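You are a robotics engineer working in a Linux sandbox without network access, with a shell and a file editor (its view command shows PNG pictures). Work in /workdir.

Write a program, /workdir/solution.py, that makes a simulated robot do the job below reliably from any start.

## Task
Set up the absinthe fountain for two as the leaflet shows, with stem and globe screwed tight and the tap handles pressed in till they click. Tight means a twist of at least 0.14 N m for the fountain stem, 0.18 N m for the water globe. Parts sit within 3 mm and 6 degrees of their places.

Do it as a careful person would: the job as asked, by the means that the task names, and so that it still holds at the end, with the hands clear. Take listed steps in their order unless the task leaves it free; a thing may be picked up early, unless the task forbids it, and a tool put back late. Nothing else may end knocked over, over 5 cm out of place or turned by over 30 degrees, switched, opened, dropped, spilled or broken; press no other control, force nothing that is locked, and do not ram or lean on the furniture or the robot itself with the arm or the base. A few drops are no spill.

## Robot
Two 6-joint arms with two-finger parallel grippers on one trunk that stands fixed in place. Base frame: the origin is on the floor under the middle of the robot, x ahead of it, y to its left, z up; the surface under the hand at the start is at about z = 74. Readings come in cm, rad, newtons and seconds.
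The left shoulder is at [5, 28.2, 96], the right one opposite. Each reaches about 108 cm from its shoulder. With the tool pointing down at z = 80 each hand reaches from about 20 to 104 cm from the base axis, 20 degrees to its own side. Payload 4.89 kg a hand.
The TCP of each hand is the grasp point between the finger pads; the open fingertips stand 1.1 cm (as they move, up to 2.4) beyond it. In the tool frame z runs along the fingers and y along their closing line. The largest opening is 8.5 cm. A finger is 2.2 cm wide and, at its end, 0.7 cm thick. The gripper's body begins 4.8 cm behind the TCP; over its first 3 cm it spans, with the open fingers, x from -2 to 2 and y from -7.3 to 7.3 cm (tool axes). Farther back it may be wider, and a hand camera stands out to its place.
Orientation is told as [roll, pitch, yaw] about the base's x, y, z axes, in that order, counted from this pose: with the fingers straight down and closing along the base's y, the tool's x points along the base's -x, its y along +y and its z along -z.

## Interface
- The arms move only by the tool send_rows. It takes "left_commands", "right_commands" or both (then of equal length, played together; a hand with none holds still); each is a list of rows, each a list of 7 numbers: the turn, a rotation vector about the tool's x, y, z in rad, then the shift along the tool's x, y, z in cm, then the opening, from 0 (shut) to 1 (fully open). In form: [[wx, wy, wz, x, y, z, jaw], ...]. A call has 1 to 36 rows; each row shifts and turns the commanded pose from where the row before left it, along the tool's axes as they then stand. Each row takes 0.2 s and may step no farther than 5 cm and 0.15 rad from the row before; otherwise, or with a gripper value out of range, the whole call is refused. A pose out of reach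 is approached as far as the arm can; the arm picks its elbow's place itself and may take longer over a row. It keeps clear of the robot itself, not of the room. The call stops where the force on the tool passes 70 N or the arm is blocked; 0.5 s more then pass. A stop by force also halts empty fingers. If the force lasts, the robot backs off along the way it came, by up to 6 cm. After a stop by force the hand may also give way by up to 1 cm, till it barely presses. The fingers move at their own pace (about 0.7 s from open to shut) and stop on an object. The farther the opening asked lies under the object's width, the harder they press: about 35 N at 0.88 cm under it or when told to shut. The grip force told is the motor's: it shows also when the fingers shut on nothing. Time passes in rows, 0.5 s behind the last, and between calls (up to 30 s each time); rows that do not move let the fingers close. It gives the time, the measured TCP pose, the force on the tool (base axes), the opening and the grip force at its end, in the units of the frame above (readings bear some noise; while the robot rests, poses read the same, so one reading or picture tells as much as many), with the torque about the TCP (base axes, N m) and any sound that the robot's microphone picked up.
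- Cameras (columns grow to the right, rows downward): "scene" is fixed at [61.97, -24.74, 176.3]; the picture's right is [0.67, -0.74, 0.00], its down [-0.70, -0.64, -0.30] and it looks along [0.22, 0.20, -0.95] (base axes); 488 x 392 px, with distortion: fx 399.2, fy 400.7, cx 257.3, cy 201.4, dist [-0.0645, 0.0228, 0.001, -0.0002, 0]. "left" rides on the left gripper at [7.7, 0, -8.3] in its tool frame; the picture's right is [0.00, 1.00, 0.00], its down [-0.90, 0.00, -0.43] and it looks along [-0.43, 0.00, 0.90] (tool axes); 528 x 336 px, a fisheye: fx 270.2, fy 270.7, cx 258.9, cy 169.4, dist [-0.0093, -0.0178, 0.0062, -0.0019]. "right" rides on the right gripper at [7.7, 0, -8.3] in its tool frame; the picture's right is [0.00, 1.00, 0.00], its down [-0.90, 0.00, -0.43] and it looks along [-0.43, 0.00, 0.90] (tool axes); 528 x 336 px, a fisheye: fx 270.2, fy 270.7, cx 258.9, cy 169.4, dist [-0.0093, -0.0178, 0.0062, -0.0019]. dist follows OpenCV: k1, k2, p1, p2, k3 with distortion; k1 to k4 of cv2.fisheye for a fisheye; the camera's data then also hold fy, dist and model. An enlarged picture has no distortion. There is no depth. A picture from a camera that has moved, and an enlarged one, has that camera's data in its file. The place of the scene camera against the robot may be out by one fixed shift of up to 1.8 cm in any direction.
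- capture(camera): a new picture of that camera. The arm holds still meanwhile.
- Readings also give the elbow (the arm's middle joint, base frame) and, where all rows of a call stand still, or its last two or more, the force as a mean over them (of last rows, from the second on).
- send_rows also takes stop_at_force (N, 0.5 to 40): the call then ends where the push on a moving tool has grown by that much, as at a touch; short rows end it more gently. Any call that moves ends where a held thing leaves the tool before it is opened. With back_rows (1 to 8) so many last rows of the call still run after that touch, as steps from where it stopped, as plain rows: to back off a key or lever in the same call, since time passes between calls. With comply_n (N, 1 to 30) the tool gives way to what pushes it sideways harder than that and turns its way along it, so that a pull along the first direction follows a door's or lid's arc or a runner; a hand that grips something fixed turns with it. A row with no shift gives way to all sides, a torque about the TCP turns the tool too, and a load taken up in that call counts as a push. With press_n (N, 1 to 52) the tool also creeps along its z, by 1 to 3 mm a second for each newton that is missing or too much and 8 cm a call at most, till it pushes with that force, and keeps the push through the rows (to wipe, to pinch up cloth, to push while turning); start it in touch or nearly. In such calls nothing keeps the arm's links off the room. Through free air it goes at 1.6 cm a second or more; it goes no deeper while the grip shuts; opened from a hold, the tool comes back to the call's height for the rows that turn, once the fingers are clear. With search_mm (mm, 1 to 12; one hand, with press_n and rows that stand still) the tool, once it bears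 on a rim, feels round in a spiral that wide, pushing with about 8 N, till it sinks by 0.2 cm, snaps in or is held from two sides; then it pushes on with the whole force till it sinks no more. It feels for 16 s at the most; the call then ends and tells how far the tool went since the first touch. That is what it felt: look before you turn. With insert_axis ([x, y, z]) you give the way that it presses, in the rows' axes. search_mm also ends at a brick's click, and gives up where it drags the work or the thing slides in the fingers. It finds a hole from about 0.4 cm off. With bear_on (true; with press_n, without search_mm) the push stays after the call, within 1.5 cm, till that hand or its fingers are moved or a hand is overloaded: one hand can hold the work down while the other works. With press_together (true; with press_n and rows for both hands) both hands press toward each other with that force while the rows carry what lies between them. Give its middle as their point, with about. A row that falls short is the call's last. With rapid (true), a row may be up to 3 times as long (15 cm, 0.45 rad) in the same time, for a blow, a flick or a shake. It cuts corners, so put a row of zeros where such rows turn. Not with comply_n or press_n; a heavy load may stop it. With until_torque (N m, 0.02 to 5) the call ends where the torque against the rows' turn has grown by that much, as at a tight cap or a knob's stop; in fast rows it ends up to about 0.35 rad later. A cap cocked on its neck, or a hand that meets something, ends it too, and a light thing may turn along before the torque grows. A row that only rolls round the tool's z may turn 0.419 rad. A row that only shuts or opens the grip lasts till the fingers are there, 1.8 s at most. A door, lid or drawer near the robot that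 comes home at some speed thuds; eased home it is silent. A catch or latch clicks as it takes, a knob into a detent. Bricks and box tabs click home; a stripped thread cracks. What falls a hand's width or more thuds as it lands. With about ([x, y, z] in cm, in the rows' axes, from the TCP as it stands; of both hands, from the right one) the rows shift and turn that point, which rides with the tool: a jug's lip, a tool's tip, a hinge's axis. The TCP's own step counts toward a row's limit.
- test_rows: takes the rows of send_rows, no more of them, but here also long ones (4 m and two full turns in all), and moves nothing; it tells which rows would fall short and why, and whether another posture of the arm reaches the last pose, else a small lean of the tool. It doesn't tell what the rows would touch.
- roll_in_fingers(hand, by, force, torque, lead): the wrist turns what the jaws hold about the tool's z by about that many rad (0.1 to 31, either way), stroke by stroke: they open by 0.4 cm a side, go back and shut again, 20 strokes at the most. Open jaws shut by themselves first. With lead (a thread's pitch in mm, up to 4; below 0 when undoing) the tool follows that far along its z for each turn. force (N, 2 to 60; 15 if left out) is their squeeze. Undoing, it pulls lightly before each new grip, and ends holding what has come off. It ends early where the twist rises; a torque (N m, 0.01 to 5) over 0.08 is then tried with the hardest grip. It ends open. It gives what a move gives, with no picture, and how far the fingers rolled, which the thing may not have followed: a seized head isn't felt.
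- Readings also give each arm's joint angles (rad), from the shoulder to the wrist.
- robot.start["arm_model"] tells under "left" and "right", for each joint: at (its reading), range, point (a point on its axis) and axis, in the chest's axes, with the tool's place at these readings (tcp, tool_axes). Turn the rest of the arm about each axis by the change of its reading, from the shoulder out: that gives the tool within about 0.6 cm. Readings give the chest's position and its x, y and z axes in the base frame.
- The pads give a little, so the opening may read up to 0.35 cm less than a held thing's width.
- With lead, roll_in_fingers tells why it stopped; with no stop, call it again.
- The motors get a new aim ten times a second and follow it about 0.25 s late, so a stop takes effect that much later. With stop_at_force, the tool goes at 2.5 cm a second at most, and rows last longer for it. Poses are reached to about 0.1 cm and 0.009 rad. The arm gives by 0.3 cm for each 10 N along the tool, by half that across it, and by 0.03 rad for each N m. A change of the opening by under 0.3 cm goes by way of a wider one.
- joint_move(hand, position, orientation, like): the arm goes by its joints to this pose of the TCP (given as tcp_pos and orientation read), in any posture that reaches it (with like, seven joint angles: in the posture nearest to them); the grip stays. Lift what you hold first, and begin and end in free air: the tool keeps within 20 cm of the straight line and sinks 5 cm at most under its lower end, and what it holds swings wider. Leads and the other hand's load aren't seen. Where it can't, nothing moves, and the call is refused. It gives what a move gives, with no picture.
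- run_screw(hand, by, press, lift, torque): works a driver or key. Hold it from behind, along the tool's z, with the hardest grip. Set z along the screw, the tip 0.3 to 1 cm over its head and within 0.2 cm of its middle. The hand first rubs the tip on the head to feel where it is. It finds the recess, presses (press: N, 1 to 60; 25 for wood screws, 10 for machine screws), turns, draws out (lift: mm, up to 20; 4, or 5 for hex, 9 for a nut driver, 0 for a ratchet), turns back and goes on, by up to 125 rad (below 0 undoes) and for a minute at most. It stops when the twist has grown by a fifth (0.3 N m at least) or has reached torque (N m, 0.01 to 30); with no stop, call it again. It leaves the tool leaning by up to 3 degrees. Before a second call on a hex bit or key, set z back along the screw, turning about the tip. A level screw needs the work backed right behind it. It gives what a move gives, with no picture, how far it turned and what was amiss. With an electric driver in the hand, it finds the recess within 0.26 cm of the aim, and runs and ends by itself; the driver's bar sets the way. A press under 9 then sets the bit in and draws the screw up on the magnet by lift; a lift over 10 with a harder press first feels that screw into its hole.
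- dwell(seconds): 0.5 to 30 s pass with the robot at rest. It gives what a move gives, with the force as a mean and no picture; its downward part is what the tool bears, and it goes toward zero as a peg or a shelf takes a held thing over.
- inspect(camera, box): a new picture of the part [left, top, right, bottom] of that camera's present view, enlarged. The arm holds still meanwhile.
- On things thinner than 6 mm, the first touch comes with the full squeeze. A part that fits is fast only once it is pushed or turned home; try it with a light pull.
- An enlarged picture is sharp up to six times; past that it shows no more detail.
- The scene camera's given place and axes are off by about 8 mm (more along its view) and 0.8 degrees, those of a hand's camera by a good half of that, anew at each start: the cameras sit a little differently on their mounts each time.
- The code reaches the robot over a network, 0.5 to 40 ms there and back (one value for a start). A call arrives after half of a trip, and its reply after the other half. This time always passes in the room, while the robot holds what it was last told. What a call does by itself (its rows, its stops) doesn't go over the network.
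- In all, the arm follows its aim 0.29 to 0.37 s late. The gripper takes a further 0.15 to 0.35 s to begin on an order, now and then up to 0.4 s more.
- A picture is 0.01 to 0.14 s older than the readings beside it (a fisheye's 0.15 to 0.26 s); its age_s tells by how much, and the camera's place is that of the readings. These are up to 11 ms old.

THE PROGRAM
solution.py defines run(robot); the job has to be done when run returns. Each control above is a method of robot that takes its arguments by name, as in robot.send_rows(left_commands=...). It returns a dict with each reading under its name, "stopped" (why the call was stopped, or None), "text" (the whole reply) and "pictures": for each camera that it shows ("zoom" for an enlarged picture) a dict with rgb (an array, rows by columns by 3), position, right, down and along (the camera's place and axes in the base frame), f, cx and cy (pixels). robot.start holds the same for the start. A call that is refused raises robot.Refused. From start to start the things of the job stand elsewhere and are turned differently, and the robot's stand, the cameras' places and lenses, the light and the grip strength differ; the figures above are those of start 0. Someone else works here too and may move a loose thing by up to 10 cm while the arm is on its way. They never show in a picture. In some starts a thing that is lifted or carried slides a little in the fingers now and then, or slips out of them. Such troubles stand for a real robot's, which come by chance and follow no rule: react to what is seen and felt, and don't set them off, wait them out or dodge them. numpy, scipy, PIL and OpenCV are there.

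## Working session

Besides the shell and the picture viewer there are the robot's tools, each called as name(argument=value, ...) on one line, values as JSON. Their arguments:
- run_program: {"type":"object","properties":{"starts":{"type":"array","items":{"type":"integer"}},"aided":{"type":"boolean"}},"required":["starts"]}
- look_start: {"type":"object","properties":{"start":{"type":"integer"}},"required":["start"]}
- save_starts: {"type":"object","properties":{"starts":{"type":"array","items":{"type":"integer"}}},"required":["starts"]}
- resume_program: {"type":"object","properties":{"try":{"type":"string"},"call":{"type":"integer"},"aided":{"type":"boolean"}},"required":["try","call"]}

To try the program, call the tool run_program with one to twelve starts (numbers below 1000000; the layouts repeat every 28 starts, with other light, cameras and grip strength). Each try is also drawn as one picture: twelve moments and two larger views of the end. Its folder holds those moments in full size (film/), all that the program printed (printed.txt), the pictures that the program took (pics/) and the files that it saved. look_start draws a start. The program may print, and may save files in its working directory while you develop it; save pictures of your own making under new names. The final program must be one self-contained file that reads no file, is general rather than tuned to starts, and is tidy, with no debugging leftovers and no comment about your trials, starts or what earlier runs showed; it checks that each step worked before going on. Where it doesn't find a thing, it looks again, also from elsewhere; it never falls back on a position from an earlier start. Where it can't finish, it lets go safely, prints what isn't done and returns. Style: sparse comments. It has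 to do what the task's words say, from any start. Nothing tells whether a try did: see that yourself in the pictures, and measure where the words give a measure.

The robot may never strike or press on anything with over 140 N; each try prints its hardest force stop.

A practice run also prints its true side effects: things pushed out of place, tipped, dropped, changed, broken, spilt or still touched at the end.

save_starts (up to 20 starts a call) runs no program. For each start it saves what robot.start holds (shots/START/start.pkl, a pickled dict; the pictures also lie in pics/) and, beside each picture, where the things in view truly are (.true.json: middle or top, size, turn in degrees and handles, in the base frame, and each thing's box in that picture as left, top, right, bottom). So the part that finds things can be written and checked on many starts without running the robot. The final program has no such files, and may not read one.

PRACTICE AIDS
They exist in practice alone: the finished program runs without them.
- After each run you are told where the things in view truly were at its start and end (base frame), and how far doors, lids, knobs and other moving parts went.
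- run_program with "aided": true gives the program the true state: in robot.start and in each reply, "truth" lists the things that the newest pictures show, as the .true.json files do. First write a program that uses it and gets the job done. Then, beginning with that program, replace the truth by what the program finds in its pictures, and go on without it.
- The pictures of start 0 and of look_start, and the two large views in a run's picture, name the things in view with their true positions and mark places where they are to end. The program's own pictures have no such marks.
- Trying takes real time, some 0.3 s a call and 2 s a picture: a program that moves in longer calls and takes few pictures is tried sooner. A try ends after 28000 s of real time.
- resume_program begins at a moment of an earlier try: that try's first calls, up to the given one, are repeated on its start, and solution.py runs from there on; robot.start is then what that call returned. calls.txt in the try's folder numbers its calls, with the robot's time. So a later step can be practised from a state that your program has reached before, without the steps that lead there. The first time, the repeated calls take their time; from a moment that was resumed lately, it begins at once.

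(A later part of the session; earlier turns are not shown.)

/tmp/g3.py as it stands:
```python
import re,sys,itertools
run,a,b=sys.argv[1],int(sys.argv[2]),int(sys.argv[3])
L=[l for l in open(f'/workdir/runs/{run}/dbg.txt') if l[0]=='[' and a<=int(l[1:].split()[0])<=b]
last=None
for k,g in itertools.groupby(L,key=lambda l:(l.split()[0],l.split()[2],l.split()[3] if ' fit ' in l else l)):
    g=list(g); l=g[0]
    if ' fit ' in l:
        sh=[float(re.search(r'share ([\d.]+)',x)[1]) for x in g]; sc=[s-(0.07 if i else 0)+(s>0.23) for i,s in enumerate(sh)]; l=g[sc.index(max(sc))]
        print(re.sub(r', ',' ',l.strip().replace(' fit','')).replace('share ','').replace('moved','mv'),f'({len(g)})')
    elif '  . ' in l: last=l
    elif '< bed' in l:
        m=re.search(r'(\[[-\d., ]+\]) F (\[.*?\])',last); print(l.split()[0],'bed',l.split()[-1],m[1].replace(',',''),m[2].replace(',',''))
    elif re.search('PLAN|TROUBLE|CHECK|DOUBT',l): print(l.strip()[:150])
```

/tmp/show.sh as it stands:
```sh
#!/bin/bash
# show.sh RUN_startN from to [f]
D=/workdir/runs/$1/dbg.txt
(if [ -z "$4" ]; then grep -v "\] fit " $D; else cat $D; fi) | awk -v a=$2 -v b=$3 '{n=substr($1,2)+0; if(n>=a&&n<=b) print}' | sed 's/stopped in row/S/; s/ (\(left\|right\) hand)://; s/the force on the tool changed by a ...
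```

```bash
cd /workdir; grep -E "PLAN|TROUBLE|LET FALL|FOUND|DOUBT|CHECK|found|missing|BUG|DROPPED" runs/015_start12/dbg.txt | cut -c1-170; echo; grep -E "PLAN|TROUBLE|LET FALL|FOUND|DOUBT|CHECK|BUG|DROPPED" runs/015_start8/dbg.txt | cut -c1-170 | head -120
```

```text
[33 54s]    found leaflet [114.5, -6.8, 87.3] err [0.55, -0.24, -0.03] yaw -1 tilt 0.1/0
[33 54s]    found base [83.6, 0.3, 76.6] err [-0.01, -0.03, 0.01] yaw -0 tilt 0.0/0
[33 54s]    found board [86.4, 31.4, 75.1] err [-0.02, 0.07, 0.03] yaw -90 tilt 0.0/0
[33 54s]    found drying block [63.8, 31.1, 75.0] 
[33 54s]    found basket [76.4, -23.2, 76.0] err [0.06, -0.18, 0.08] yaw 0 tilt 0.0/0
[33 54s]    found lid [71.1, 2.1, 76.0] err [-0.01, -0.03, 0.03] yaw 0 tilt 0.0/0
[33 54s]    found stem [79.9, 31.7, 84.4] err [-0.04, 0.11, 0.05] yaw 0 tilt 0.1/0
[33 54s]    found glass [95.5, -7.7, 79.3] err [0.04, -0.02, 0.02] yaw 0 tilt 0.0/0
[33 54s]    found glass [91.3, -27.3, 79.3] err [-0.06, -0.06, -0.01] yaw 0 tilt 0.0/0
[33 54s]    found spoon [62.1, -23.4, 75.2] err [-0.01, -0.12, -0.09] yaw 0 tilt 0.0/0
[33 54s]    found spoon [68.9, -23.2, 75.2] err [-0.0, -0.08, -0.08] yaw 0 tilt 0.0/0
[33 54s]    found spoon rest [65.5, -23.6, 74.6] 
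[33 54s]    found bar [62.1, 13.1, 75.1] err [-0.12, 0.02, 0.02] yaw 0 tilt 0.0/0
[33 54s]    found globe [92.3, 39.3, 80.8] err [0.07, 0.11, 0.07] yaw 0 tilt 0.0/0
[33 54s]    found sugar [73.8, -16.9, 74.8] err [0.01, -0.08, 0.01] yaw 2 tilt 0.0/0
[33 54s]    found sugar [94.7, -17.7, 74.8] err [0.06, -0.05, 0.01] yaw 2 tilt 0.0/0
[33 54s]    found handle [74.4, 12.5, 75.9] err [-0.06, 0.01, 0.02] yaw -0 tilt 0.0/0
[33 54s]    found handle [69.4, 29.2, 75.9] err [-0.05, 0.06, 0.0] yaw -3 tilt 0.0/0
[33 54s]    missing []
[37 54s] PLAN stem left pitch 38  hold 0 True at [79.9, 31.7, 84.4] wall 149 cpu 69
[137 354s] < CHECK stem seen True done True miss [0.0, 0.0, 0.0] [0.0, 0.0, 0.0]
[143 364s] PLAN bar left pitch 38  hold 0 True at [62.1, 13.1, 75.1] wall 404 cpu 73
[151 389s] LET FALL bar [83.3, 0.1, 98.9] 38 38
[153 392s] TROUBLE bar the bar slipped out of the fingers
[153 392s] < DOUBT bar [83.5, 0.3, 94.2] err [21.25, -12.79, 19.1] yaw -5 tilt 0.0/0
[163 407s] < CHECK bar seen False done False miss [-0.02, 0.06, -0.01] [0.0, 0.0, -0.0]
[169 425s] < CHECK bar seen False done False miss [-0.02, 0.02, -0.01] [0.0, 0.0, -0.0]
[171 435s] TROUBLE bar the bar is no longer at its place
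[171 435s] < DOUBT bar [83.5, 0.3, 94.2] err [10.45, -2.39, 19.1] yaw 17 tilt 0.0/180
[190 486s] < FOUND bar [73.0, 2.7, 75.2] err [0.03, -0.04, 0.06] yaw -0 tilt 179.8/180
[190 486s] PLAN bar left pitch 155  hold rough3.5 False at [73.0, 2.7, 75.2] wall 575 cpu 120
[207 565s] < DOUBT bar [72.0, 51.1, 75.3] err [-0.38, 0.51, -2.32] yaw 7 tilt 179.7/179
[211 565s] < DOUBT lid [71.1, 2.1, 76.0] 
[226 617s] < FOUND lid [83.4, -9.4, 74.4] 
[241 673s] < FOUND bar [72.2, 51.1, 75.2] 
[241 673s] PLAN bar left pitch 155  hold rough3.8 False at [72.2, 51.1, 75.2] wall 794 cpu 157
[253 720s] < DOUBT bar [72.2, 51.0, 75.3] 
[272 768s] < FOUND bar [72.2, 51.1, 75.2] 
[272 768s] PLAN bar left pitch 155  hold rough3.9 False at [72.2, 51.1, 75.2] wall 895 cpu 176
[290 832s] < DOUBT bar [72.1, 51.0, 75.2] err [0.15, 0.12, -2.12] yaw -0 tilt 179.8/180
[309 880s] < FOUND bar [72.1, 51.0, 75.2] 
[309 880s] PLAN bar left pitch 155  hold rough3.9 False at [72.1, 51.0, 75.2] wall 1021 cpu 206
[328 954s] < DOUBT bar [72.0, 50.9, 75.2] err [-0.0, 0.03, -2.03] yaw 0 tilt 179.9/180
[347 1003s] < FOUND bar [72.0, 51.0, 75.2] err [0.01, -0.04, 0.06] yaw 0 tilt 180.0/180
[347 1003s] PLAN bar left pitch 155  hold rough3.5 False at [72.0, 51.0, 75.2] wall 1140 cpu 224
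[367 1068s] < DOUBT bar [71.9, 51.0, 75.2] err [0.13, -0.01, -2.33] yaw -0 tilt 179.7/180
[386 1117s] < FOUND bar [72.0, 51.0, 75.2] err [-0.04, -0.03, 0.08] yaw 0 tilt 179.9/180
[386 1117s] PLAN bar left pitch 155  hold rough3.5 False at [72.0, 51.0, 75.2] wall 1266 cpu 247
[403 1182s] < DOUBT bar [71.9, 50.9, 75.2] err [-0.0, -0.15, -2.31] yaw 0 tilt 179.7/180
[422 1231s] < FOUND bar [71.9, 51.0, 75.2] 
[422 1231s] PLAN bar left pitch 155  hold rough3.9 False at [71.9, 51.0, 75.2] wall 1396 cpu 277
[444 1310s] < DOUBT bar [72.0, 51.0, 75.1] err [0.06, 0.25, -2.17] yaw 1 tilt 179.8/180
[463 1358s] < FOUND bar [72.0, 51.0, 75.1] err [0.0, -0.0, 0.05] yaw 0 tilt 179.9/180
[463 1358s] PLAN bar left pitch 155  hold rough3.9 False at [72.0, 51.0, 75.1] wall 1518 cpu 299
[480 1424s] < DOUBT bar [71.9, 50.9, 75.1] err [-0.13, -0.07, -2.26] yaw -0 tilt 179.7/179
[499 1473s] < FOUND bar [71.9, 51.0, 75.2] err [0.03, -0.01, 0.06] yaw -0 tilt 179.8/180
[499 1473s] PLAN bar left pitch 155  hold rough4.0 False at [71.9, 51.0, 75.2] wall 1629 cpu 320
[517 1537s] < DOUBT bar [72.0, 51.0, 75.2] err [0.2, 0.13, -2.22] yaw -0 tilt 179.8/180
[536 1585s] < FOUND bar [72.0, 51.0, 75.1] 
[536 1585s] PLAN bar left pitch 155  hold rough3.8 False at [72.0, 51.0, 75.1] wall 1756 cpu 347
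[554 1655s] < DOUBT bar [72.0, 50.9, 75.2] err [-0.11, -0.06, -2.28] yaw 0 tilt 179.7/180
[573 1703s] < FOUND bar [72.0, 51.0, 75.2] err [0.04, -0.02, 0.06] yaw -0 tilt 179.9/180
[573 1703s] PLAN bar left pitch 155  hold rough3.9 False at [72.0, 51.0, 75.2] wall 1899 cpu 370
[590 1769s] < DOUBT bar [72.0, 50.9, 75.2] err [0.05, 0.04, -2.0] yaw 0 tilt 179.6/179
[609 1818s] < FOUND bar [72.0, 51.0, 75.2] 
[609 1818s] PLAN bar left pitch 155  hold rough3.5 False at [72.0, 51.0, 75.2] wall 2018 cpu 396
[628 1888s] < DOUBT bar [71.9, 51.0, 75.2] err [-0.04, -0.12, -2.13] yaw -0 tilt 179.6/179

[37 55s] PLAN stem right pitch 38  hold 0 True at [98.0, -11.5, 84.4] wall 151 cpu 68
[44 119s] LET FALL stem [73.7, -10.2, 93.7] 10 16
[46 122s] TROUBLE stem the stem slipped out of the fingers
[46 122s] < DOUBT stem [73.7, -10.2, 93.7] err [-24.2, 1.27, 9.38] yaw 0 tilt 1.0/0
[67 172s] < FOUND stem [87.3, -13.1, 75.4] err [0.57, -1.1, -1.2] yaw 0 tilt 90.5/96
[67 172s] PLAN stem right pitch 86 flip hold rough2.6 False at [87.3, -13.1, 75.4] wall 248 cpu 100
[69 205s] TROUBLE stem the stem has been shifted
[75 213s] PLAN stem right pitch 83 flip hold rough2.6 False at [86.6, -12.3, 75.3] wall 284 cpu 108
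[93 277s] < DOUBT stem [48.9, -6.1, 82.7] err [0.19, 0.09, -3.51] yaw 0 tilt 0.1/52
[112 319s] < FOUND stem [51.2, -5.2, 75.8] err [-0.0, 0.05, 0.07] yaw 0 tilt 86.3/86
[112 319s] PLAN stem left pitch 38  hold 0 True at [51.2, -5.2, 75.8] wall 394 cpu 131
[116 347s] TROUBLE stem the fingers met something on their way to the stem
[122 354s] PLAN stem left pitch 54  hold 0 True at [51.2, -5.3, 75.7] wall 422 cpu 132
[218 607s] < CHECK stem seen True done True miss [0.0, 0.0, 0.0] [0.0, 0.0, 0.0]
[224 615s] PLAN bar left pitch 30  hold 0 True at [82.5, 3.0, 75.1] wall 676 cpu 137
[232 636s] LET FALL bar [66.9, -7.4, 101.6] 13 16
[234 639s] TROUBLE bar the bar slipped out of the fingers
[234 639s] < DOUBT bar [66.9, -7.4, 101.7] err [-15.53, -10.36, 26.55] yaw -12 tilt 0.4/0
[255 697s] < FOUND bar [65.7, 2.5, 75.8] err [0.0, -0.01, 0.01] yaw -0 tilt 90.6/90
[255 697s] PLAN globe right pitch 54  hold 0 False at [106.5, -7.7, 80.8] wall 778 cpu 164
[262 727s] LET FALL globe [104.3, -5.7, 95.6] 10 22
[264 730s] TROUBLE bar the globe slipped out of the fingers
[264 730s] < DOUBT globe [104.3, -5.7, 95.7] err [-2.07, 1.97, 14.98] yaw 0 tilt 5.1/0
[285 782s] < FOUND globe [97.2, 0.2, 79.4] err [-0.02, -0.03, 0.1] yaw 0 tilt 53.4/53
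[285 782s] TROUBLE bar the bar cannot be taken to its place as it was seen
[285 782s] < DOUBT bar [65.7, 2.5, 75.8] err [0.0, -0.01, 0.01] yaw -0 tilt 90.6/90
[304 864s] < FOUND bar [65.7, 2.5, 75.8] err [0.01, -0.02, 0.03] yaw -0 tilt 89.6/90
[304 864s] PLAN bar left pitch 90  hold 1 True at [65.7, 2.5, 75.8] wall 966 cpu 232
[332 943s] < CHECK bar seen True done True miss [0.0, 0.0, 0.0] [0.0, 0.0, 1.5]
[339 955s] < DOUBT lid [67.2, 2.3, 76.0] err [-0.63, -6.0, 0.04] yaw 0 tilt 0.0/0
[354 1000s] < FOUND lid [67.8, 8.3, 76.1] err [0.01, -0.04, 0.06] yaw 0 tilt 0.0/0
[354 1000s] PLAN handle left pitch 22  hold 0 True at [85.1, 13.6, 75.9] wall 1097 cpu 253
[473 1211s] TROUBLE handle the handle does not go down onto its place
[489 1248s] PLAN handle left pitch 30 flip hold 0 True at [85.1, 13.5, 76.0] wall 1346 cpu 262
[497 1268s] LET FALL handle [77.2, -9.9, 98.7] 16 16
[499 1272s] TROUBLE handle the handle slipped out of the fingers
[499 1272s] < DOUBT handle [77.0, -9.9, 95.6] err [-8.06, -23.4, 19.69] yaw -20 tilt 0.2/0
[509 1287s] < CHECK handle seen True done False miss [-0.04, -0.49, -0.16] [-0.1, -0.3, 7.6]
[511 1297s] PLAN handle right pitch 38  hold 0 False at [77.0, -10.3, 95.4] wall 1390 cpu 266
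[520 1316s] TROUBLE handle the handle was not between the fingers as planned
[520 1316s] < DOUBT handle [76.7, -9.8, 95.4] err [-0.73, 0.03, -1.68] yaw 11 tilt 0.6/0
[530 1329s] < CHECK handle seen False done False miss [-0.37, 0.07, -0.16] [-0.0, -0.2, 11.1]
[536 1346s] < CHECK handle seen False done False miss [-0.38, 0.11, -0.13] [-0.1, -0.2, 11.4]
[538 1356s] TROUBLE handle the handle is no longer at its place
[538 1356s] < DOUBT handle [76.7, -9.8, 95.4] err [-0.73, -0.17, -1.68] yaw 11 tilt 0.6/0
[623 1690s] < FOUND handle [66.2, 13.1, 76.3] err [-28.12, 0.78, 0.42] yaw 89 tilt 109.2/0
[623 1690s] PLAN handle left pitch 30  hold 1 True at [94.4, 12.4, 75.9] wall 1786 cpu 397
[634 1737s] TROUBLE handle the handle met something over its place
[636 1741s] LET FALL handle [77.0, -7.5, 100.2] 2 17
[638 1745s] TROUBLE handle the handle slipped out of the fingers
[638 1745s] < DOUBT handle [77.1, -7.5, 100.3] err [-0.03, 2.32, 1.36] yaw -0 tilt 0.3/0
[659 1810s] < FOUND handle [77.0, -7.5, 77.7] err [0.0, -0.05, -0.01] yaw -3 tilt 0.0/0
[659 1810s] PLAN handle left pitch 38  hold 1 True at [77.0, -7.5, 77.7] wall 1908 cpu 424
[778 2022s] TROUBLE handle the handle does not go down onto its place
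[778 2022s] DROPPED ['handle']
[795 2058s] PLAN handle left pitch 38  hold 1 True at [77.0, -7.5, 77.7] wall 2152 cpu 433
[923 2268s] TROUBLE handle the handle does not go down onto its place
[942 2307s] PLAN handle left pitch 38  hold 1 True at [77.0, -7.5, 77.7] wall 2382 cpu 443
[1058 2500s] TROUBLE handle the handle does not go down onto its place
[1075 2537s] PLAN handle left pitch 46  hold 1 True at [76.9, -7.5, 77.7] wall 2607 cpu 452
[1187 2730s] TROUBLE handle the handle does not go down onto its place
[1203 2767s] PLAN handle left pitch 30  hold 1 True at [76.9, -7.3, 77.7] wall 2866 cpu 465
[1321 2962s] TROUBLE handle the handle does not go down onto its place
[1337 2998s] PLAN handle left pitch 30  hold 1 True at [76.9, -7.5, 77.8] wall 3135 cpu 475
[1446 3182s] TROUBLE handle the handle does not go down onto its place
[1466 3223s] PLAN handle right pitch 46  hold 1 True at [77.0, -7.5, 77.7] wall 3392 cpu 484
[1603 3442s] TROUBLE handle the handle does not go down onto its place
[1620 3478s] PLAN handle left pitch 62 flip hold 1 True at [77.0, -7.3, 77.7] wall 3679 cpu 494
[1730 3661s] TROUBLE handle the handle does not go down onto its place
[1730 3661s] DROPPED ['handle']
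[1746 3697s] PLAN globe left pitch 38  hold 0 True at [97.2, 0.2, 79.4] wall 3881 cpu 503
[1823 3938s] < CHECK bar seen True done False miss [0.06, -0.05, 0.08] [-0.1, -0.1, -12.2]
[1825 3947s] TROUBLE bar no hand can get at the bar
[1833 3955s] < CHECK bar seen True done False miss [0.05, -0.05, 0.05] [-0.1, -0.1, -12.2]
[1835 3965s] TROUBLE bar no hand can get at the bar
[1843 3973s] < CHECK bar seen True done False miss [0.06, -0.03, 0.07] [-0.0, -0.1, -12.2]
[1845 3982s] TROUBLE bar no hand can get at the bar
[1853 3990s] < CHECK bar seen True done False miss [0.07, -0.03, 0.05] [0.4, -0.1, -12.2]
[1855 3999s] TROUBLE bar no hand can get at the bar
[1855 3999s] DROPPED ['bar']
[1863 4007s] < CHECK globe seen True done True miss [0.0, 0.0, 0.0] [0.0, 0.0, 0.0]
[1869 4015s] PLAN basket left pitch 22  hold 0 True at [67.4, 13.0, 76.0] wall 4282 cpu 525
[1871 4022s] TROUBLE basket the basket is no longer where it was seen
[1871 4022s] < DOUBT basket [67.4, 13.0, 76.0] err [-0.01, -2.96, 0.08] yaw 0 tilt 0.0/0
[1892 4074s] < FOUND basket [67.4, 16.0, 76.0] err [0.04, -0.01, 0.06] yaw 0 tilt 0.0/0
[1892 4074s] PLAN basket right pitch 22 flip hold 0 True at [67.4, 16.0, 76.0] wall 4345 cpu 544
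[1899 4107s] LET FALL basket [68.9, 7.2, 94.1] 6 21
[1901 4110s] TROUBLE basket the basket slipped out of the fingers
[1901 4110s] < DOUBT basket [68.9, 7.2, 94.1] err [1.47, -8.84, 18.2] yaw 0 tilt 0.3/0
[1907 4117s] < DOUBT handle [66.2, 13.1, 76.3] err [-10.92, 20.38, -1.38] yaw -40 tilt 109.2/0
[1949 4290s] < FOUND handle [81.8, -8.1, 76.5] err [-0.04, 0.08, -0.09] yaw -2 tilt 107.1/106
[1989 4451s] < FOUND basket [94.5, 7.7, 76.7] err [-0.02, -0.04, 0.02] yaw 0 tilt 78.6/80
[1989 4451s] PLAN basket left pitch 90  hold rough5.5 False at [94.5, 7.7, 76.7] wall 4680 cpu 638
[2007 4520s] < DOUBT basket [81.9, 6.1, 77.2] err [0.12, -0.45, -1.73] yaw 0 tilt 78.4/79
```

View /workdir/runs/015_start12/film.png

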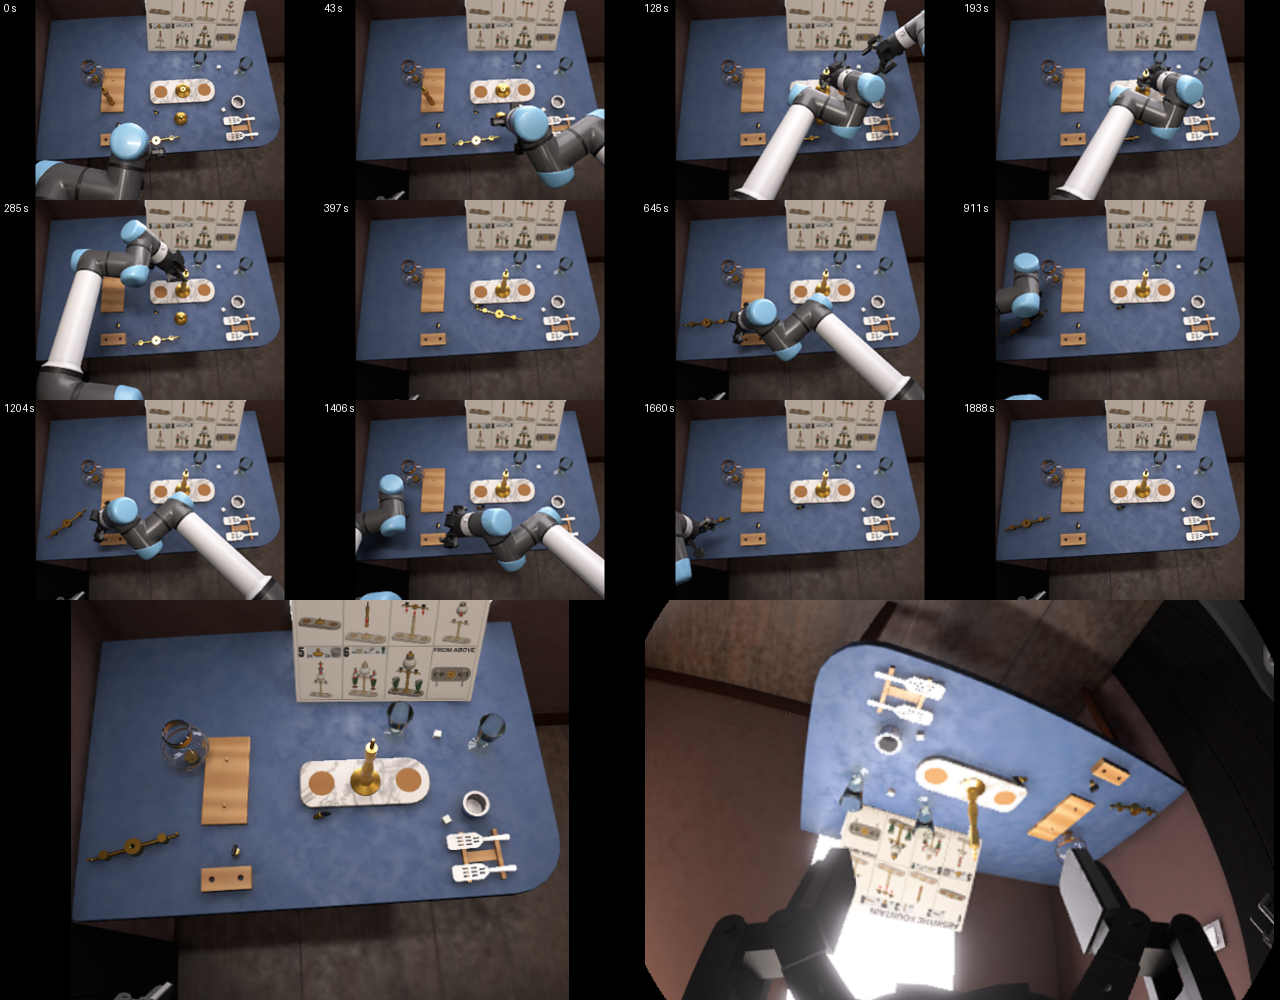

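```bash
cd /workdir; python3 /tmp/g3.py 015_start8 304 420 | cut -c1-150 | head -70; bash /tmp/show.sh 015_start8 318 336
```

```text
[304 864s] bar [102 103] 0.34 mv [-0.05 -0.03 0.04] 1.5deg err [0.01 0.01 0.02] yaw -1 tilt 90.2/90 (56)
[304 864s] PLAN bar left pitch 90  hold 1 True at [65.7, 2.5, 75.8] wall 966 cpu 232
[306 889s] bar [104] 0.37 mv [-0.19 -0.0 -0.05] 1.5deg err [-0.18 -0.02 -0.02] yaw -0 tilt 89.5/90 (11)
[314 910s] bar [105 106] 0.36 mv [0.01 -0.44 0.23] 1.7deg err [0.03 0.32 -0.23] yaw -1 tilt 1.3/179 (15)
[314 910s] stem [105 106] 0.58 mv [0.05 0.1 -0.09] 0.1deg err [0.02 0.1 -0.14] yaw 0 tilt 0.1/0 (1)
[319 916s] bar [107 108] 0.37 mv [-0.02 -0.04 0.03] 0.5deg err [0.02 0.29 -0.12] yaw -2 tilt 0.5/179 (15)
[319 916s] stem [107 108] 0.59 mv [0.0 -0.03 -0.04] 0.1deg err [0.02 0.07 -0.18] yaw 0 tilt 0.2/0 (1)
[328 bed -0.102 [66.42 -8.22 94.07] [1.0 1.0 0.3]
[332 943s] stem [109 110] 0.55 mv [-0.02 -0.02 -0.01] 0.2deg err [0.01 0.04 -0.19] yaw 0 tilt 0.0/0 (1)
[332 943s] bar [109 110] 0.40 mv [-0.12 -0.11 0.04] 1.5deg err [-0.09 0.08 0.02] yaw -0 tilt 0.2/180 (13)
[332 943s] < CHECK bar seen True done True miss [0.0, 0.0, 0.0] [0.0, 0.0, 1.5]
[339 955s] base [113 114] 0.67 mv [0.04 0.08 -0.0] 0.1deg err [0.02 0.07 -0.0] yaw -0 tilt 0.0/0 (1)
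[339 955s] < DOUBT lid [67.2, 2.3, 76.0] err [-0.63, -6.0, 0.04] yaw 0 tilt 0.0/0
[354 1000s] lid [119 120] 0.64 mv [-0.04 -0.07 0.04] 2.9deg err [0.01 -0.04 0.06] yaw 0 tilt 0.0/0 (58)
[354 1000s] PLAN handle left pitch 22  hold 0 True at [85.1, 13.6, 75.9] wall 1097 cpu 253
[356 1018s] handle [121] 0.64 mv [-0.02 -0.11 -0.0] 1.6deg err [-0.05 -0.05 -0.0] yaw -0 tilt 0.0/0 (1)
[364 1034s] handle [122 123] 0.47 mv [0.08 0.01 0.06] 2.6deg err [0.02 -0.02 0.04] yaw -1 tilt 2.5/0 (11)
[364 1034s] bar [122 123] 0.48 mv [-0.15 -0.14 0.09] 0.2deg err [-0.14 0.01 0.05] yaw -0 tilt 0.0/180 (9)
[369 1040s] handle [124 125] 0.48 mv [0.08 0.02 -0.05] 0.7deg err [0.06 0.01 -0.04] yaw -1 tilt 0.9/3 (11)
[369 1040s] bar [124 125] 0.50 mv [-0.01 -0.0 0.02] 0.0deg err [-0.15 0.01 0.07] yaw -0 tilt 0.1/180 (1)
[373 bed 1.208 [75.94 -9.94 99.81] [0.4 -0.1 1.1]
[376 1050s] handle [126 127] 0.46 mv [-0.04 0.0 0.05] 0.5deg err [0.03 -0.03 0.03] yaw -1 tilt 0.1/4 (11)
[376 1050s] bar [126 127] 0.49 mv [-0.02 0.01 0.02] 0.1deg err [-0.07 -0.08 0.09] yaw -0 tilt 0.1/180 (9)
[380 bed 1.189 [76.06 -9.95 99.77] [1.1 -0.7 0.7]
[386 bed 1.21 [75.89 -10.0 99.79] [1.0 0.0 0.3]
[391 bed 1.19 [75.99 -10.05 99.77] [0.6 -0.6 1.2]
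[397 bed 1.182 [76.0 -9.85 99.76] [0.8 1.1 1.0]
[405 bed 1.211 [75.93 -10.09 99.79] [-0.5 -0.3 1.6]
[408 1102s] handle [128 129] 0.46 mv [0.06 0.01 -0.05] 0.3deg err [0.1 0.05 -0.03] yaw -0 tilt 0.2/4 (11)
[408 1102s] bar [128 129] 0.50 mv [0.01 0.0 -0.0] 0.1deg err [-0.06 -0.08 0.09] yaw -0 tilt 0.1/180 (9)
[416 bed 1.147 [76.15 -9.87 99.77] [0.1 -0.7 1.1]
[320 918s] . l 3 f5 [66.41 -8.38 97.7] F [0.1 -0.4 -2.6] T [0.08 0.13 -0.01] w 0.86 24.6 
[321 920s] . l 3 [66.55 -8.34 97.74] F [-0.2 -0.1 -2.5] T [0.05 0.08 0.01] w 0.86 24.6 
[322 921s] . l 3 [66.42 -8.28 97.68] F [0.3 -0.1 -2.0] T [0.04 0.12 0.0] w 0.86 24.6 
[323 922s] . l 3 [66.44 -8.3 97.81] F [0.1 -0.2 -2.7] T [0.06 0.1 0.0] w 0.86 24.5 
[323 922s] > bed
[324 925s] . l 36 f3 [66.5 -8.26 97.22] F [-0.1 0.0 -2.9] T [0.05 0.14 0.06] w 0.86 24.6 S 10 
[325 926s] . l 3 [66.51 -8.29 97.26] F [1.1 1.9 -3.7] T [0.08 0.13 0.11] w 0.86 24.7 
[326 928s] . l 36 f3 [66.48 -8.28 97.1] F [0.8 1.2 -2.2] T [0.06 0.11 0.05] w 0.86 24.5 S 4 
[327 929s] . l 3 [66.49 -8.31 97.15] F [1.0 1.8 -2.9] T [0.06 0.15 0.17] w 0.86 24.9 
[328 937s] . l 36 f3 [66.42 -8.22 94.07] F [1.0 1.0 0.3] T [0.0 -0.01 0.07] w 0.86 24.9 S 36 
[328 937s] < bed -0.102
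[328 937s] > let_go
[329 938s] . l 1 [66.35 -8.29 94.04] F [0.0 0.6 -0.2] T [0.04 0.0 0.01] w 2.67 0.1 
[330 943s] . l 17 f2.5 [63.47 -1.88 94.15] F [0.1 0.3 0.1] T [0.02 0.01 0.02] w 2.67 0.2 
[330 943s] > check
[332 943s] < CHECK bar seen True done True miss [0.0 0.0 0.0] [0.0 0.0 1.5]
[333 950s] . l 25 [41.07 23.6 124.15] F [-0.2 0.0 -0.2] T [0.02 0.0 0.03] w 2.67 0.0 
[334 954s] . r 14 [40.92 -23.0 123.97] F [-0.3 -0.3 -0.2] T [0.02 0.01 0.02] w 8.51 0.0 
[335 955s] . l 1 [41.07 23.59 124.14] F [0.1 -0.2 0.1] T [0.03 -0.01 0.02] w 8.53 0.0 
```

```bash
cd /workdir; export OMP_NUM_THREADS=1; cp -r src /tmp/src_bak_0435; (timeout 900 python3 tools/dropplan.py basket 14 > /tmp/d_basket.txt 2>&1 &); (timeout 900 python3 tools/dropplan.py lid 14 > /tmp/d_lid.txt 2>&1 &) ; python3 /tmp/g3.py 015_start8 46 112 | cut -c1-150;  python3 /tmp/g3.py 015_start8 234 304 | cut -c1-150; python3 /tmp/g3.py 015_start8 538 623 | cut -c1-150;  python3 /tmp/g3.py 015_start8 1900 2007 | cut -c1-150; python3 /tmp/g3.py 015_start12 171 241 | cut -c1-150
```

```text
[46 122s] TROUBLE stem the stem slipped out of the fingers
[46 122s] < DOUBT stem [73.7, -10.2, 93.7] err [-24.2, 1.27, 9.38] yaw 0 tilt 1.0/0
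[52 128s] base [26 27] 0.63 mv [0.02 -0.02 -0.0] 0.1deg err [-0.02 -0.01 -0.0] yaw -0 tilt 0.0/0 (1)
[67 172s] stem [32 33] 0.34 mv [-0.06 0.03 0.16] 2.6deg err [0.54 -1.05 -1.13] yaw 0 tilt 90.9/96 (56)
[67 172s] PLAN stem right pitch 86 flip hold rough2.6 False at [87.3, -13.1, 75.4] wall 248 cpu 100
[69 205s] stem [34] 0.31 mv [-0.05 0.21 -0.05] 3.9deg err [-0.08 -0.3 -1.26] yaw 0 tilt 88.4/96 (11)
[69 205s] TROUBLE stem the stem has been shifted
[75 213s] base [37 38] 0.64 mv [0.02 0.05 -0.0] 0.0deg err [-0.02 0.06 -0.0] yaw -0 tilt 0.0/0 (1)
[75 213s] PLAN stem right pitch 83 flip hold rough2.6 False at [86.6, -12.3, 75.3] wall 284 cpu 108
[77 227s] stem [39] 0.45 mv [0.09 0.24 0.02] 2.0deg err [0.01 -0.05 -1.23] yaw 0 tilt 87.5/96 (11)
[86 253s] stem [40 41] 0.13 mv [-0.15 0.0 0.11] 0.6deg err [0.25 0.1 -0.52] yaw 0 tilt 0.5/52 (13)
[93 277s] < DOUBT stem [48.9, -6.1, 82.7] err [0.19, 0.09, -3.51] yaw 0 tilt 0.1/52
[97 277s] base [44 45] 0.61 mv [0.08 0.03 -0.01] 0.1deg err [0.03 0.04 -0.01] yaw -0 tilt 0.0/0 (1)
[112 319s] stem [50 51] 0.58 mv [0.02 0.01 0.1] 0.8deg err [-0.0 0.05 0.07] yaw 0 tilt 86.3/86 (58)
[112 319s] PLAN stem left pitch 38  hold 0 True at [51.2, -5.2, 75.8] wall 394 cpu 131
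[234 639s] TROUBLE bar the bar slipped out of the fingers
[234 639s] < DOUBT bar [66.9, -7.4, 101.7] err [-15.53, -10.36, 26.55] yaw -12 tilt 0.4/0
[240 645s] base [75 76] 0.65 mv [0.03 0.04 0.01] 0.1deg err [-0.0 0.03 0.01] yaw -0 tilt 0.0/0 (1)
[255 697s] bar [81 82] 0.54 mv [-0.02 -0.04 -0.01] 0.3deg err [0.0 -0.01 0.01] yaw -0 tilt 90.6/90 (30)
[255 697s] PLAN globe right pitch 54  hold 0 False at [106.5, -7.7, 80.8] wall 778 cpu 164
[257 715s] globe [83] 0.50 mv [-0.32 0.0 -0.0] 0.7deg err [-0.18 0.03 0.08] yaw 0 tilt 0.1/0 (1)
[264 730s] TROUBLE bar the globe slipped out of the fingers
[264 730s] < DOUBT globe [104.3, -5.7, 95.7] err [-2.07, 1.97, 14.98] yaw 0 tilt 5.1/0
[270 737s] base [86 87] 0.66 mv [0.06 0.03 0.0] 0.1deg err [0.04 0.02 0.0] yaw -0 tilt 0.0/0 (1)
[285 782s] globe [92 93] 0.60 mv [0.09 -0.02 0.02] 0.3deg err [-0.02 -0.03 0.1] yaw 0 tilt 53.4/53 (114)
[285 782s] TROUBLE bar the bar cannot be taken to its place as it was seen
[285 782s] < DOUBT bar [65.7, 2.5, 75.8] err [0.0, -0.01, 0.01] yaw -0 tilt 90.6/90
[289 782s] base [96 97] 0.66 mv [0.07 0.02 0.0] 0.0deg err [0.05 0.01 0.0] yaw -0 tilt 0.0/0 (1)
[304 864s] bar [102 103] 0.34 mv [-0.05 -0.03 0.04] 1.5deg err [0.01 0.01 0.02] yaw -1 tilt 90.2/90 (56)
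[304 864s] PLAN bar left pitch 90  hold 1 True at [65.7, 2.5, 75.8] wall 966 cpu 232
[538 1356s] TROUBLE handle the handle is no longer at its place
[538 1356s] < DOUBT handle [76.7, -9.8, 95.4] err [-0.73, -0.17, -1.68] yaw 11 tilt 0.6/0
[542 1356s] base [156 157] 0.65 mv [0.06 0.05 -0.01] 0.1deg err [0.03 0.04 -0.01] yaw -0 tilt 0.0/0 (1)
[557 1419s] handle [162 163] 0.27 mv [-0.24 -0.01 0.15] 28.0deg err [4.64 -15.43 0.0] yaw -89 tilt 124.8/0 (84)
[562 1443s] handle [164 165] 0.10 mv [0.09 0.45 0.01] 1.9deg err [-3.87 2.49 -20.12] yaw -89 tilt 68.2/0 (84)
[567 1466s] handle [166 167] 0.05 mv [0.55 -0.08 -0.0] 8.0deg err [2.79 -17.01 -0.82] yaw -56 tilt 68.2/0 (28)
[582 1531s] handle [172 173] 0.24 mv [0.13 0.03 0.17] 7.8deg err [-25.14 2.72 0.35] yaw -89 tilt 72.5/0 (140)
[587 1554s] handle [174 175] 0.16 mv [-0.04 0.33 -0.27] 4.4deg err [-29.06 4.73 0.41] yaw 25 tilt 19.2/0 (112)
[593 1580s] handle [176 177] 0.34 mv [-0.56 -0.03 0.05] 9.5deg err [-6.63 -6.62 -20.48] yaw 25 tilt 63.7/0 (25)
[598 1600s] handle [178 179] 0.30 mv [0.04 -0.19 0.01] 6.4deg err [-6.59 -6.81 -20.47] yaw 32 tilt 60.0/0 (56)
[603 1619s] handle [180 181] 0.06 mv [0.15 -0.07 -0.01] 1.2deg err [-10.78 -2.45 -22.0] yaw -7 tilt 28.3/0 (28)
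[608 1634s] handle [182 183] 0.04 mv [-0.15 -0.06 -0.0] 6.2deg err [-8.28 -5.08 -20.5] yaw 56 tilt 106.0/0 (28)
[623 1690s] handle [188 189] 0.38 mv [-0.15 -0.98 -0.01] 5.9deg err [-28.12 0.78 0.42] yaw 89 tilt 109.2/0 (140)
[623 1690s] PLAN handle left pitch 30  hold 1 True at [94.4, 12.4, 75.9] wall 1786 cpu 397
[1901 4110s] TROUBLE basket the basket slipped out of the fingers
[1901 4110s] < DOUBT basket [68.9, 7.2, 94.1] err [1.47, -8.84, 18.2] yaw 0 tilt 0.3/0
[1907 4117s] base [392 393] 0.65 mv [0.06 -0.03 0.0] 0.0deg err [0.03 -0.04 0.0] yaw -0 tilt 0.0/0 (1)
[1907 4117s] < DOUBT handle [66.2, 13.1, 76.3] err [-10.92, 20.38, -1.38] yaw -40 tilt 109.2/0
[1922 4173s] handle [398 399] 0.14 mv [-0.07 -0.07 0.02] 1.6deg err [-2.02 0.32 -0.33] yaw 65 tilt 49.5/106 (56)
[1927 4196s] handle [400 401] 0.18 mv [0.09 -0.15 -0.06] 16.1deg err [0.32 0.57 1.37] yaw 21 tilt 44.6/0 (56)
[1933 4221s] handle [402 403] 0.17 mv [-0.19 0.36 -0.37] 17.0deg err [-0.28 -0.68 -1.7] yaw -36 tilt 142.7/0 (56)
[1949 4290s] handle [408 409] 0.44 mv [0.03 0.08 0.05] 1.0deg err [-0.04 0.08 -0.09] yaw -2 tilt 107.1/106 (56)
[1964 4351s] basket [414 415] 0.07 mv [-0.23 0.19 -0.02] 0.3deg err [-48.03 -0.96 0.84] yaw 0 tilt 26.4/80 (56)
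[1969 4371s] basket [416 417] 0.06 mv [-0.06 0.1 -0.01] 4.8deg err [-18.26 -13.99 2.06] yaw 0 tilt 94.6/80 (112)
[1974 4396s] basket [418 419] 0.19 mv [-0.08 -0.04 0.06] 9.1deg err [-25.26 -20.61 -0.06] yaw 0 tilt 172.1/80 (56)
[1989 4451s] basket [424 425] 0.54 mv [-0.05 -0.08 0.03] 1.9deg err [-0.02 -0.04 0.02] yaw 0 tilt 78.6/80 (82)
[1989 4451s] PLAN basket left pitch 90  hold rough5.5 False at [94.5, 7.7, 76.7] wall 4680 cpu 638
[1991 4474s] basket [426] 0.55 mv [-0.07 0.08 0.04] 1.1deg err [-0.09 0.04 0.06] yaw 0 tilt 79.6/80 (1)
[1999 4496s] basket [427 428] 0.11 mv [-0.04 -0.06 0.08] 1.9deg err [0.06 -0.41 0.56] yaw 0 tilt 77.7/79 (11)
[2007 4520s] < DOUBT basket [81.9, 6.1, 77.2] err [0.12, -0.45, -1.73] yaw 0 tilt 78.4/79
[171 435s] TROUBLE bar the bar is no longer at its place
[171 435s] < DOUBT bar [83.5, 0.3, 94.2] err [10.45, -2.39, 19.1] yaw 17 tilt 0.0/180
[175 435s] base [49 50] 0.63 mv [-0.12 -0.02 -0.0] 0.1deg err [-0.17 -0.01 -0.0] yaw 0 tilt 0.0/0 (1)
[190 486s] bar [55 56] 0.62 mv [0.0 -0.01 0.09] 0.3deg err [0.03 -0.04 0.06] yaw -0 tilt 179.8/180 (114)
[190 486s] PLAN bar left pitch 155  hold rough3.5 False at [73.0, 2.7, 75.2] wall 575 cpu 120
[192 520s] bar [57] 0.59 mv [-0.04 0.01 0.08] 0.7deg err [-0.01 -0.03 0.14] yaw -0 tilt 179.5/180 (1)
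[200 541s] bar [58 59] 0.26 mv [-0.11 -0.37 -0.11] 3.5deg err [-0.07 0.03 0.02] yaw 4 tilt 177.3/179 (13)
[207 565s] < DOUBT bar [72.0, 51.1, 75.3] err [-0.38, 0.51, -2.32] yaw 7 tilt 179.7/179
[211 565s] base [62 63] 0.60 mv [0.06 -0.03 -0.0] 0.5deg (1)
[211 565s] < DOUBT lid [71.1, 2.1, 76.0]
[226 617s] lid [68 69] 0.57 mv [0.14 0.32 -1.0] 21.6deg (90)
[241 673s] bar [74 75] 0.62 mv [-0.01 -0.0 0.1] 0.3deg (58)
[241 673s] PLAN bar left pitch 155  hold rough3.8 False at [72.2, 51.1, 75.2] wall 794 cpu 157
```

```bash
cd /workdir; python3 /tmp/g3.py 015_start8 1690 1825 | cut -c1-150 | grep -v bed | tail -22; bash /tmp/show.sh 015_start8 1765 1822 | cut -c1-120 | tail -56; cat /tmp/d_basket.txt /tmp/d_lid.txt
```

```text
[1704 3615s] handle [331 332] 0.57 mv [0.0 0.0 0.01] 0.1deg err [0.06 -0.01 0.04] yaw -0 tilt 0.2/1 (1)
[1704 3615s] bar [331 332] 0.39 mv [-0.0 0.01 -0.01] 0.7deg err [0.08 0.08 -0.0] yaw 0 tilt 0.4/180 (9)
[1730 3661s] TROUBLE handle the handle does not go down onto its place
[1735 3674s] handle [333 334] 0.57 mv [-0.02 0.01 -0.01] 1.4deg err [-0.02 -0.0 -0.06] yaw -0 tilt 1.8/0 (1)
[1746 3697s] base [337 338] 0.62 mv [0.03 0.06 0.01] 0.1deg err [0.0 0.05 0.01] yaw -0 tilt 0.0/0 (1)
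[1746 3697s] PLAN globe left pitch 38  hold 0 True at [97.2, 0.2, 79.4] wall 3881 cpu 503
[1748 3704s] globe [339] 0.59 mv [-0.11 0.01 -0.0] 1.0deg err [-0.13 -0.02 0.1] yaw 0 tilt 53.0/53 (1)
[1756 3728s] globe [340 341] 0.52 mv [0.03 -0.11 -0.23] 1.0deg err [-0.01 -0.06 0.13] yaw 0 tilt 1.2/1 (1)
[1756 3728s] bar [340 341] 0.43 mv [-0.13 -0.14 0.03] 1.2deg err [-0.05 -0.06 0.03] yaw -0 tilt 0.4/180 (9)
[1760 3732s] globe [342 343] 0.53 mv [-0.01 -0.01 -0.02] 0.3deg err [-0.04 0.0 0.03] yaw 0 tilt 0.1/0 (1)
[1760 3732s] bar [342 343] 0.44 mv [-0.02 0.02 0.0] 0.4deg err [-0.07 -0.04 0.03] yaw -0 tilt 0.4/180 (9)
[1819 3930s] base [346 347] 0.61 mv [-0.02 0.03 0.0] 0.0deg err [-0.04 0.02 0.0] yaw -0 tilt 0.0/0 (1)
[1823 3938s] stem [348 349] 0.54 mv [-0.03 -0.04 0.04] 0.1deg err [-0.02 0.0 -0.15] yaw 0 tilt 0.0/0 (1)
[1823 3938s] bar [348 349] 0.37 mv [0.01 -0.01 0.05] 0.7deg err [-0.06 -0.05 0.08] yaw 0 tilt 0.2/180 (13)
[1823 3938s] < CHECK bar seen True done False miss [0.06, -0.05, 0.08] [-0.1, -0.1, -12.2]
[1825 3947s] TROUBLE bar no hand can get at the bar
[1771 3766s] . l 1 [70.19 -10.35 110.03] F [0.2 0.6 0.3] T [0.06 0.0 -0.01] w 5.78 23.2 
[1772 3776s] . l 34 t0.11 [71.08 -9.54 110.0] F [5.6 2.1 0.1] T [0.1 0.01 0.07] w 5.78 23.3 
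[1773 3778s] . l 1 [71.09 -9.54 109.99] F [0.6 0.3 0.1] T [-0.03 0.01 0.01] w 8.55 0.0 
[1774 3783s] . l 21 [70.12 -10.33 109.84] F [0.1 -0.2 0.1] T [-0.01 -0.02 -0.05] w 8.55 0.1 
[1775 3784s] . l 1 [70.11 -10.35 109.85] F [0.0 -0.5 0.2] T [-0.03 -0.05 -0.02] w 5.75 23.3 
[1776 3791s] . l 34 t0.11 [71.19 -9.5 109.85] F [-1.2 1.6 0.2] T [0.02 -0.04 0.01] w 5.75 22.9 
[1777 3793s] . l 1 [71.19 -9.52 109.9] F [-0.3 0.4 -1.3] T [0.04 -0.04 0.01] w 8.51 0.1 
[1778 3798s] . l 21 [70.22 -10.23 109.79] F [0.2 0.2 0.2] T [0.02 0.01 0.01] w 8.51 0.0 
[1779 3799s] . l 1 [70.22 -10.27 109.81] F [-0.1 -0.6 0.1] T [-0.02 -0.04 -0.01] w 5.68 21.0 
[1780 3807s] . l 34 t0.11 [71.16 -9.57 109.78] F [-5.2 -2.4 0.3] T [0.06 0.08 0.02] w 5.68 20.3 
[1781 3808s] . l 1 [71.14 -9.59 109.78] F [-0.2 -0.1 -0.4] T [-0.02 -0.01 0.03] w 8.51 0.1 
[1782 3813s] . l 21 [70.41 -10.07 109.83] F [-0.0 0.3 -0.1] T [-0.01 0.0 0.0] w 8.51 0.1 
[1783 3815s] . l 3 [70.22 -10.33 109.76] F [-0.2 0.1 -0.0] T [0.03 0.02 0.01] w 8.51 0.1 
[1784 3816s] . l 1 [70.22 -10.32 109.76] F [0.0 0.2 0.2] T [-0.01 -0.11 0.02] w 5.77 22.3 
[1785 3825s] . l 34 t0.11 [71.11 -9.58 109.72] F [0.9 0.9 -0.1] T [-0.05 -0.02 0.04] w 5.77 21.6 
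[1786 3827s] . l 1 [71.07 -9.64 109.81] F [0.2 0.4 -0.7] T [-0.01 0.02 -0.01] w 8.54 0.1 
[1787 3832s] . l 21 [70.23 -10.22 109.7] F [0.0 -0.2 0.5] T [0.04 0.03 -0.01] w 8.54 0.0 
[1788 3834s] . l 1 [70.22 -10.27 109.72] F [0.4 -1.4 0.2] T [-0.02 -0.04 0.01] w 5.79 23.6 
[1789 3842s] . l 34 t0.11 [71.1 -9.56 109.65] F [2.0 -0.8 -0.0] T [0.01 0.04 -0.03] w 5.79 22.9 
[1790 3843s] . l 1 [71.1 -9.56 109.65] F [0.5 -0.1 -0.0] T [0.03 0.0 0.03] w 8.53 0.0 
[1791 3848s] . l 21 [70.26 -10.24 109.73] F [-0.0 0.4 0.0] T [0.03 0.04 0.02] w 8.53 0.0 
[1792 3850s] . l 1 [70.26 -10.27 109.74] F [0.3 -0.7 0.3] T [0.02 -0.01 0.02] w 5.77 22.4 
[1793 3857s] . l 34 t0.11 [71.14 -9.54 109.69] F [-0.4 -2.5 0.6] T [0.04 -0.01 0.01] w 5.77 22.3 
[1794 3859s] . l 1 [71.16 -9.44 109.72] F [-0.3 -0.7 0.2] T [-0.01 0.01 -0.01] w 8.5 0.2 
[1795 3864s] . l 21 [70.17 -10.35 109.62] F [0.0 0.3 0.0] T [0.03 0.01 0.01] w 8.5 0.1 
[1796 3865s] . l 1 [70.16 -10.35 109.62] F [-0.0 0.0 0.1] T [0.0 0.03 0.06] w 5.7 19.7 
[1797 3873s] . l 34 t0.11 [71.12 -9.55 109.59] F [1.6 2.4 -0.0] T [0.01 -0.01 0.01] w 5.7 20.5 
[1798 3874s] . l 1 [71.08 -9.61 109.62] F [0.6 0.6 -0.0] T [-0.01 0.01 0.0] w 8.53 0.1 
[1799 3879s] . l 21 [70.19 -10.29 109.56] F [0.1 -0.4 -0.2] T [0.02 0.0 -0.01] w 8.53 0.0 
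[1800 3880s] . l 1 [70.19 -10.3 109.57] F [0.2 -0.5 0.2] T [0.0 -0.02 0.0] w 5.76 22.6 
[1801 3888s] . l 34 t0.11 [71.17 -9.49 109.54] F [-1.2 -0.4 -0.0] T [0.04 -0.07 0.03] w 5.76 22.6 
[1802 3890s] . l 1 [71.18 -9.48 109.63] F [-0.4 -0.3 -1.2] T [-0.01 -0.01 0.03] w 8.53 0.1 
[1803 3894s] . l 21 [70.23 -10.33 109.56] F [0.1 0.0 -0.2] T [-0.04 0.0 0.04] w 8.53 0.0 
[1804 3896s] . l 1 [70.22 -10.32 109.56] F [-0.2 0.1 0.0] T [0.02 0.0 0.02] w 5.79 23.1 
[1805 3904s] . l 34 t0.11 [71.12 -9.57 109.5] F [-0.2 0.0 0.2] T [0.0 -0.04 0.02] w 5.79 23.2 
[1806 3905s] . l 1 [71.12 -9.56 109.49] F [-0.2 0.2 0.2] T [0.01 0.02 0.03] w 8.52 0.1 
[1807 3910s] . l 21 [70.19 -10.26 109.49] F [0.1 0.2 0.2] T [0.02 -0.02 -0.01] w 8.52 0.0 
[1808 3911s] . l 1 [70.18 -10.29 109.51] F [0.1 -1.0 0.4] T [0.02 -0.01 -0.02] w 5.75 22.4 
[1809 3917s] . l 34 t0.11 [70.71 -9.47 109.48] F [0.0 0.8 0.1] T [-0.01 0.0 -0.15] w 5.75 22.4 S 24 the torque grew by t
[1809 3917s] > tighten
[1810 3918s] . l 1 [70.7 -9.48 109.48] F [1.1 1.1 3.4] T [-0.02 0.07 0.2] w 5.75 22.0 
[1811 3919s] . l 1 [70.72 -9.48 109.48] F [0.2 2.0 4.4] T [0.0 0.07 0.21] w 5.75 22.7 
[1812 3920s] . l 1 [70.76 -9.48 109.48] F [-0.2 1.0 6.4] T [-0.02 0.08 0.26] w 5.75 22.7 
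[1812 3920s] < twists [0.0 0.19 0.21 0.26]
[1812 3920s] < screw 1.0
[1812 3920s] > let_go
[1813 3922s] . l 1 [70.76 -9.46 109.48] F [0.1 -0.0 0.1] T [-0.03 -0.01 0.02] w 8.51 0.1 
[1814 3926s] . l 17 f2.5 [70.4 -5.16 114.61] F [-0.1 0.0 -0.1] T [0.04 -0.01 -0.01] w 8.51 0.2 
[1815 3930s] . l 16 [41.17 23.48 123.65] F [-0.0 0.1 -0.1] T [0.0 0.01 -0.01] w 8.51 0.1 
[1817 3930s] > check_base
[1819 3930s] > look_again
[1820 3934s] . r 12 [62.76 -18.41 104.11] F [0.2 0.1 0.2] T [0.01 -0.01 0.0] w 8.54 0.1 
[1820 3934s] > watch
[1821 3938s] . l 16 [65.08 -0.34 100.98] F [0.2 -0.0 0.0] T [0.0 0.02 0.0] w 8.51 0.0 
[1821 3938s] < watch True
[1821 3938s] > check
basket seed 0 layout 17 at [63.9 -7.  76. ] rel [ 10.  -19.1   2. ] tilt 0 L22 2s
lid seed 0 layout 17 at [73.1 -9.5 76. ] rel [12.5 -9.9  2. ] tilt 0 L22 2s
```

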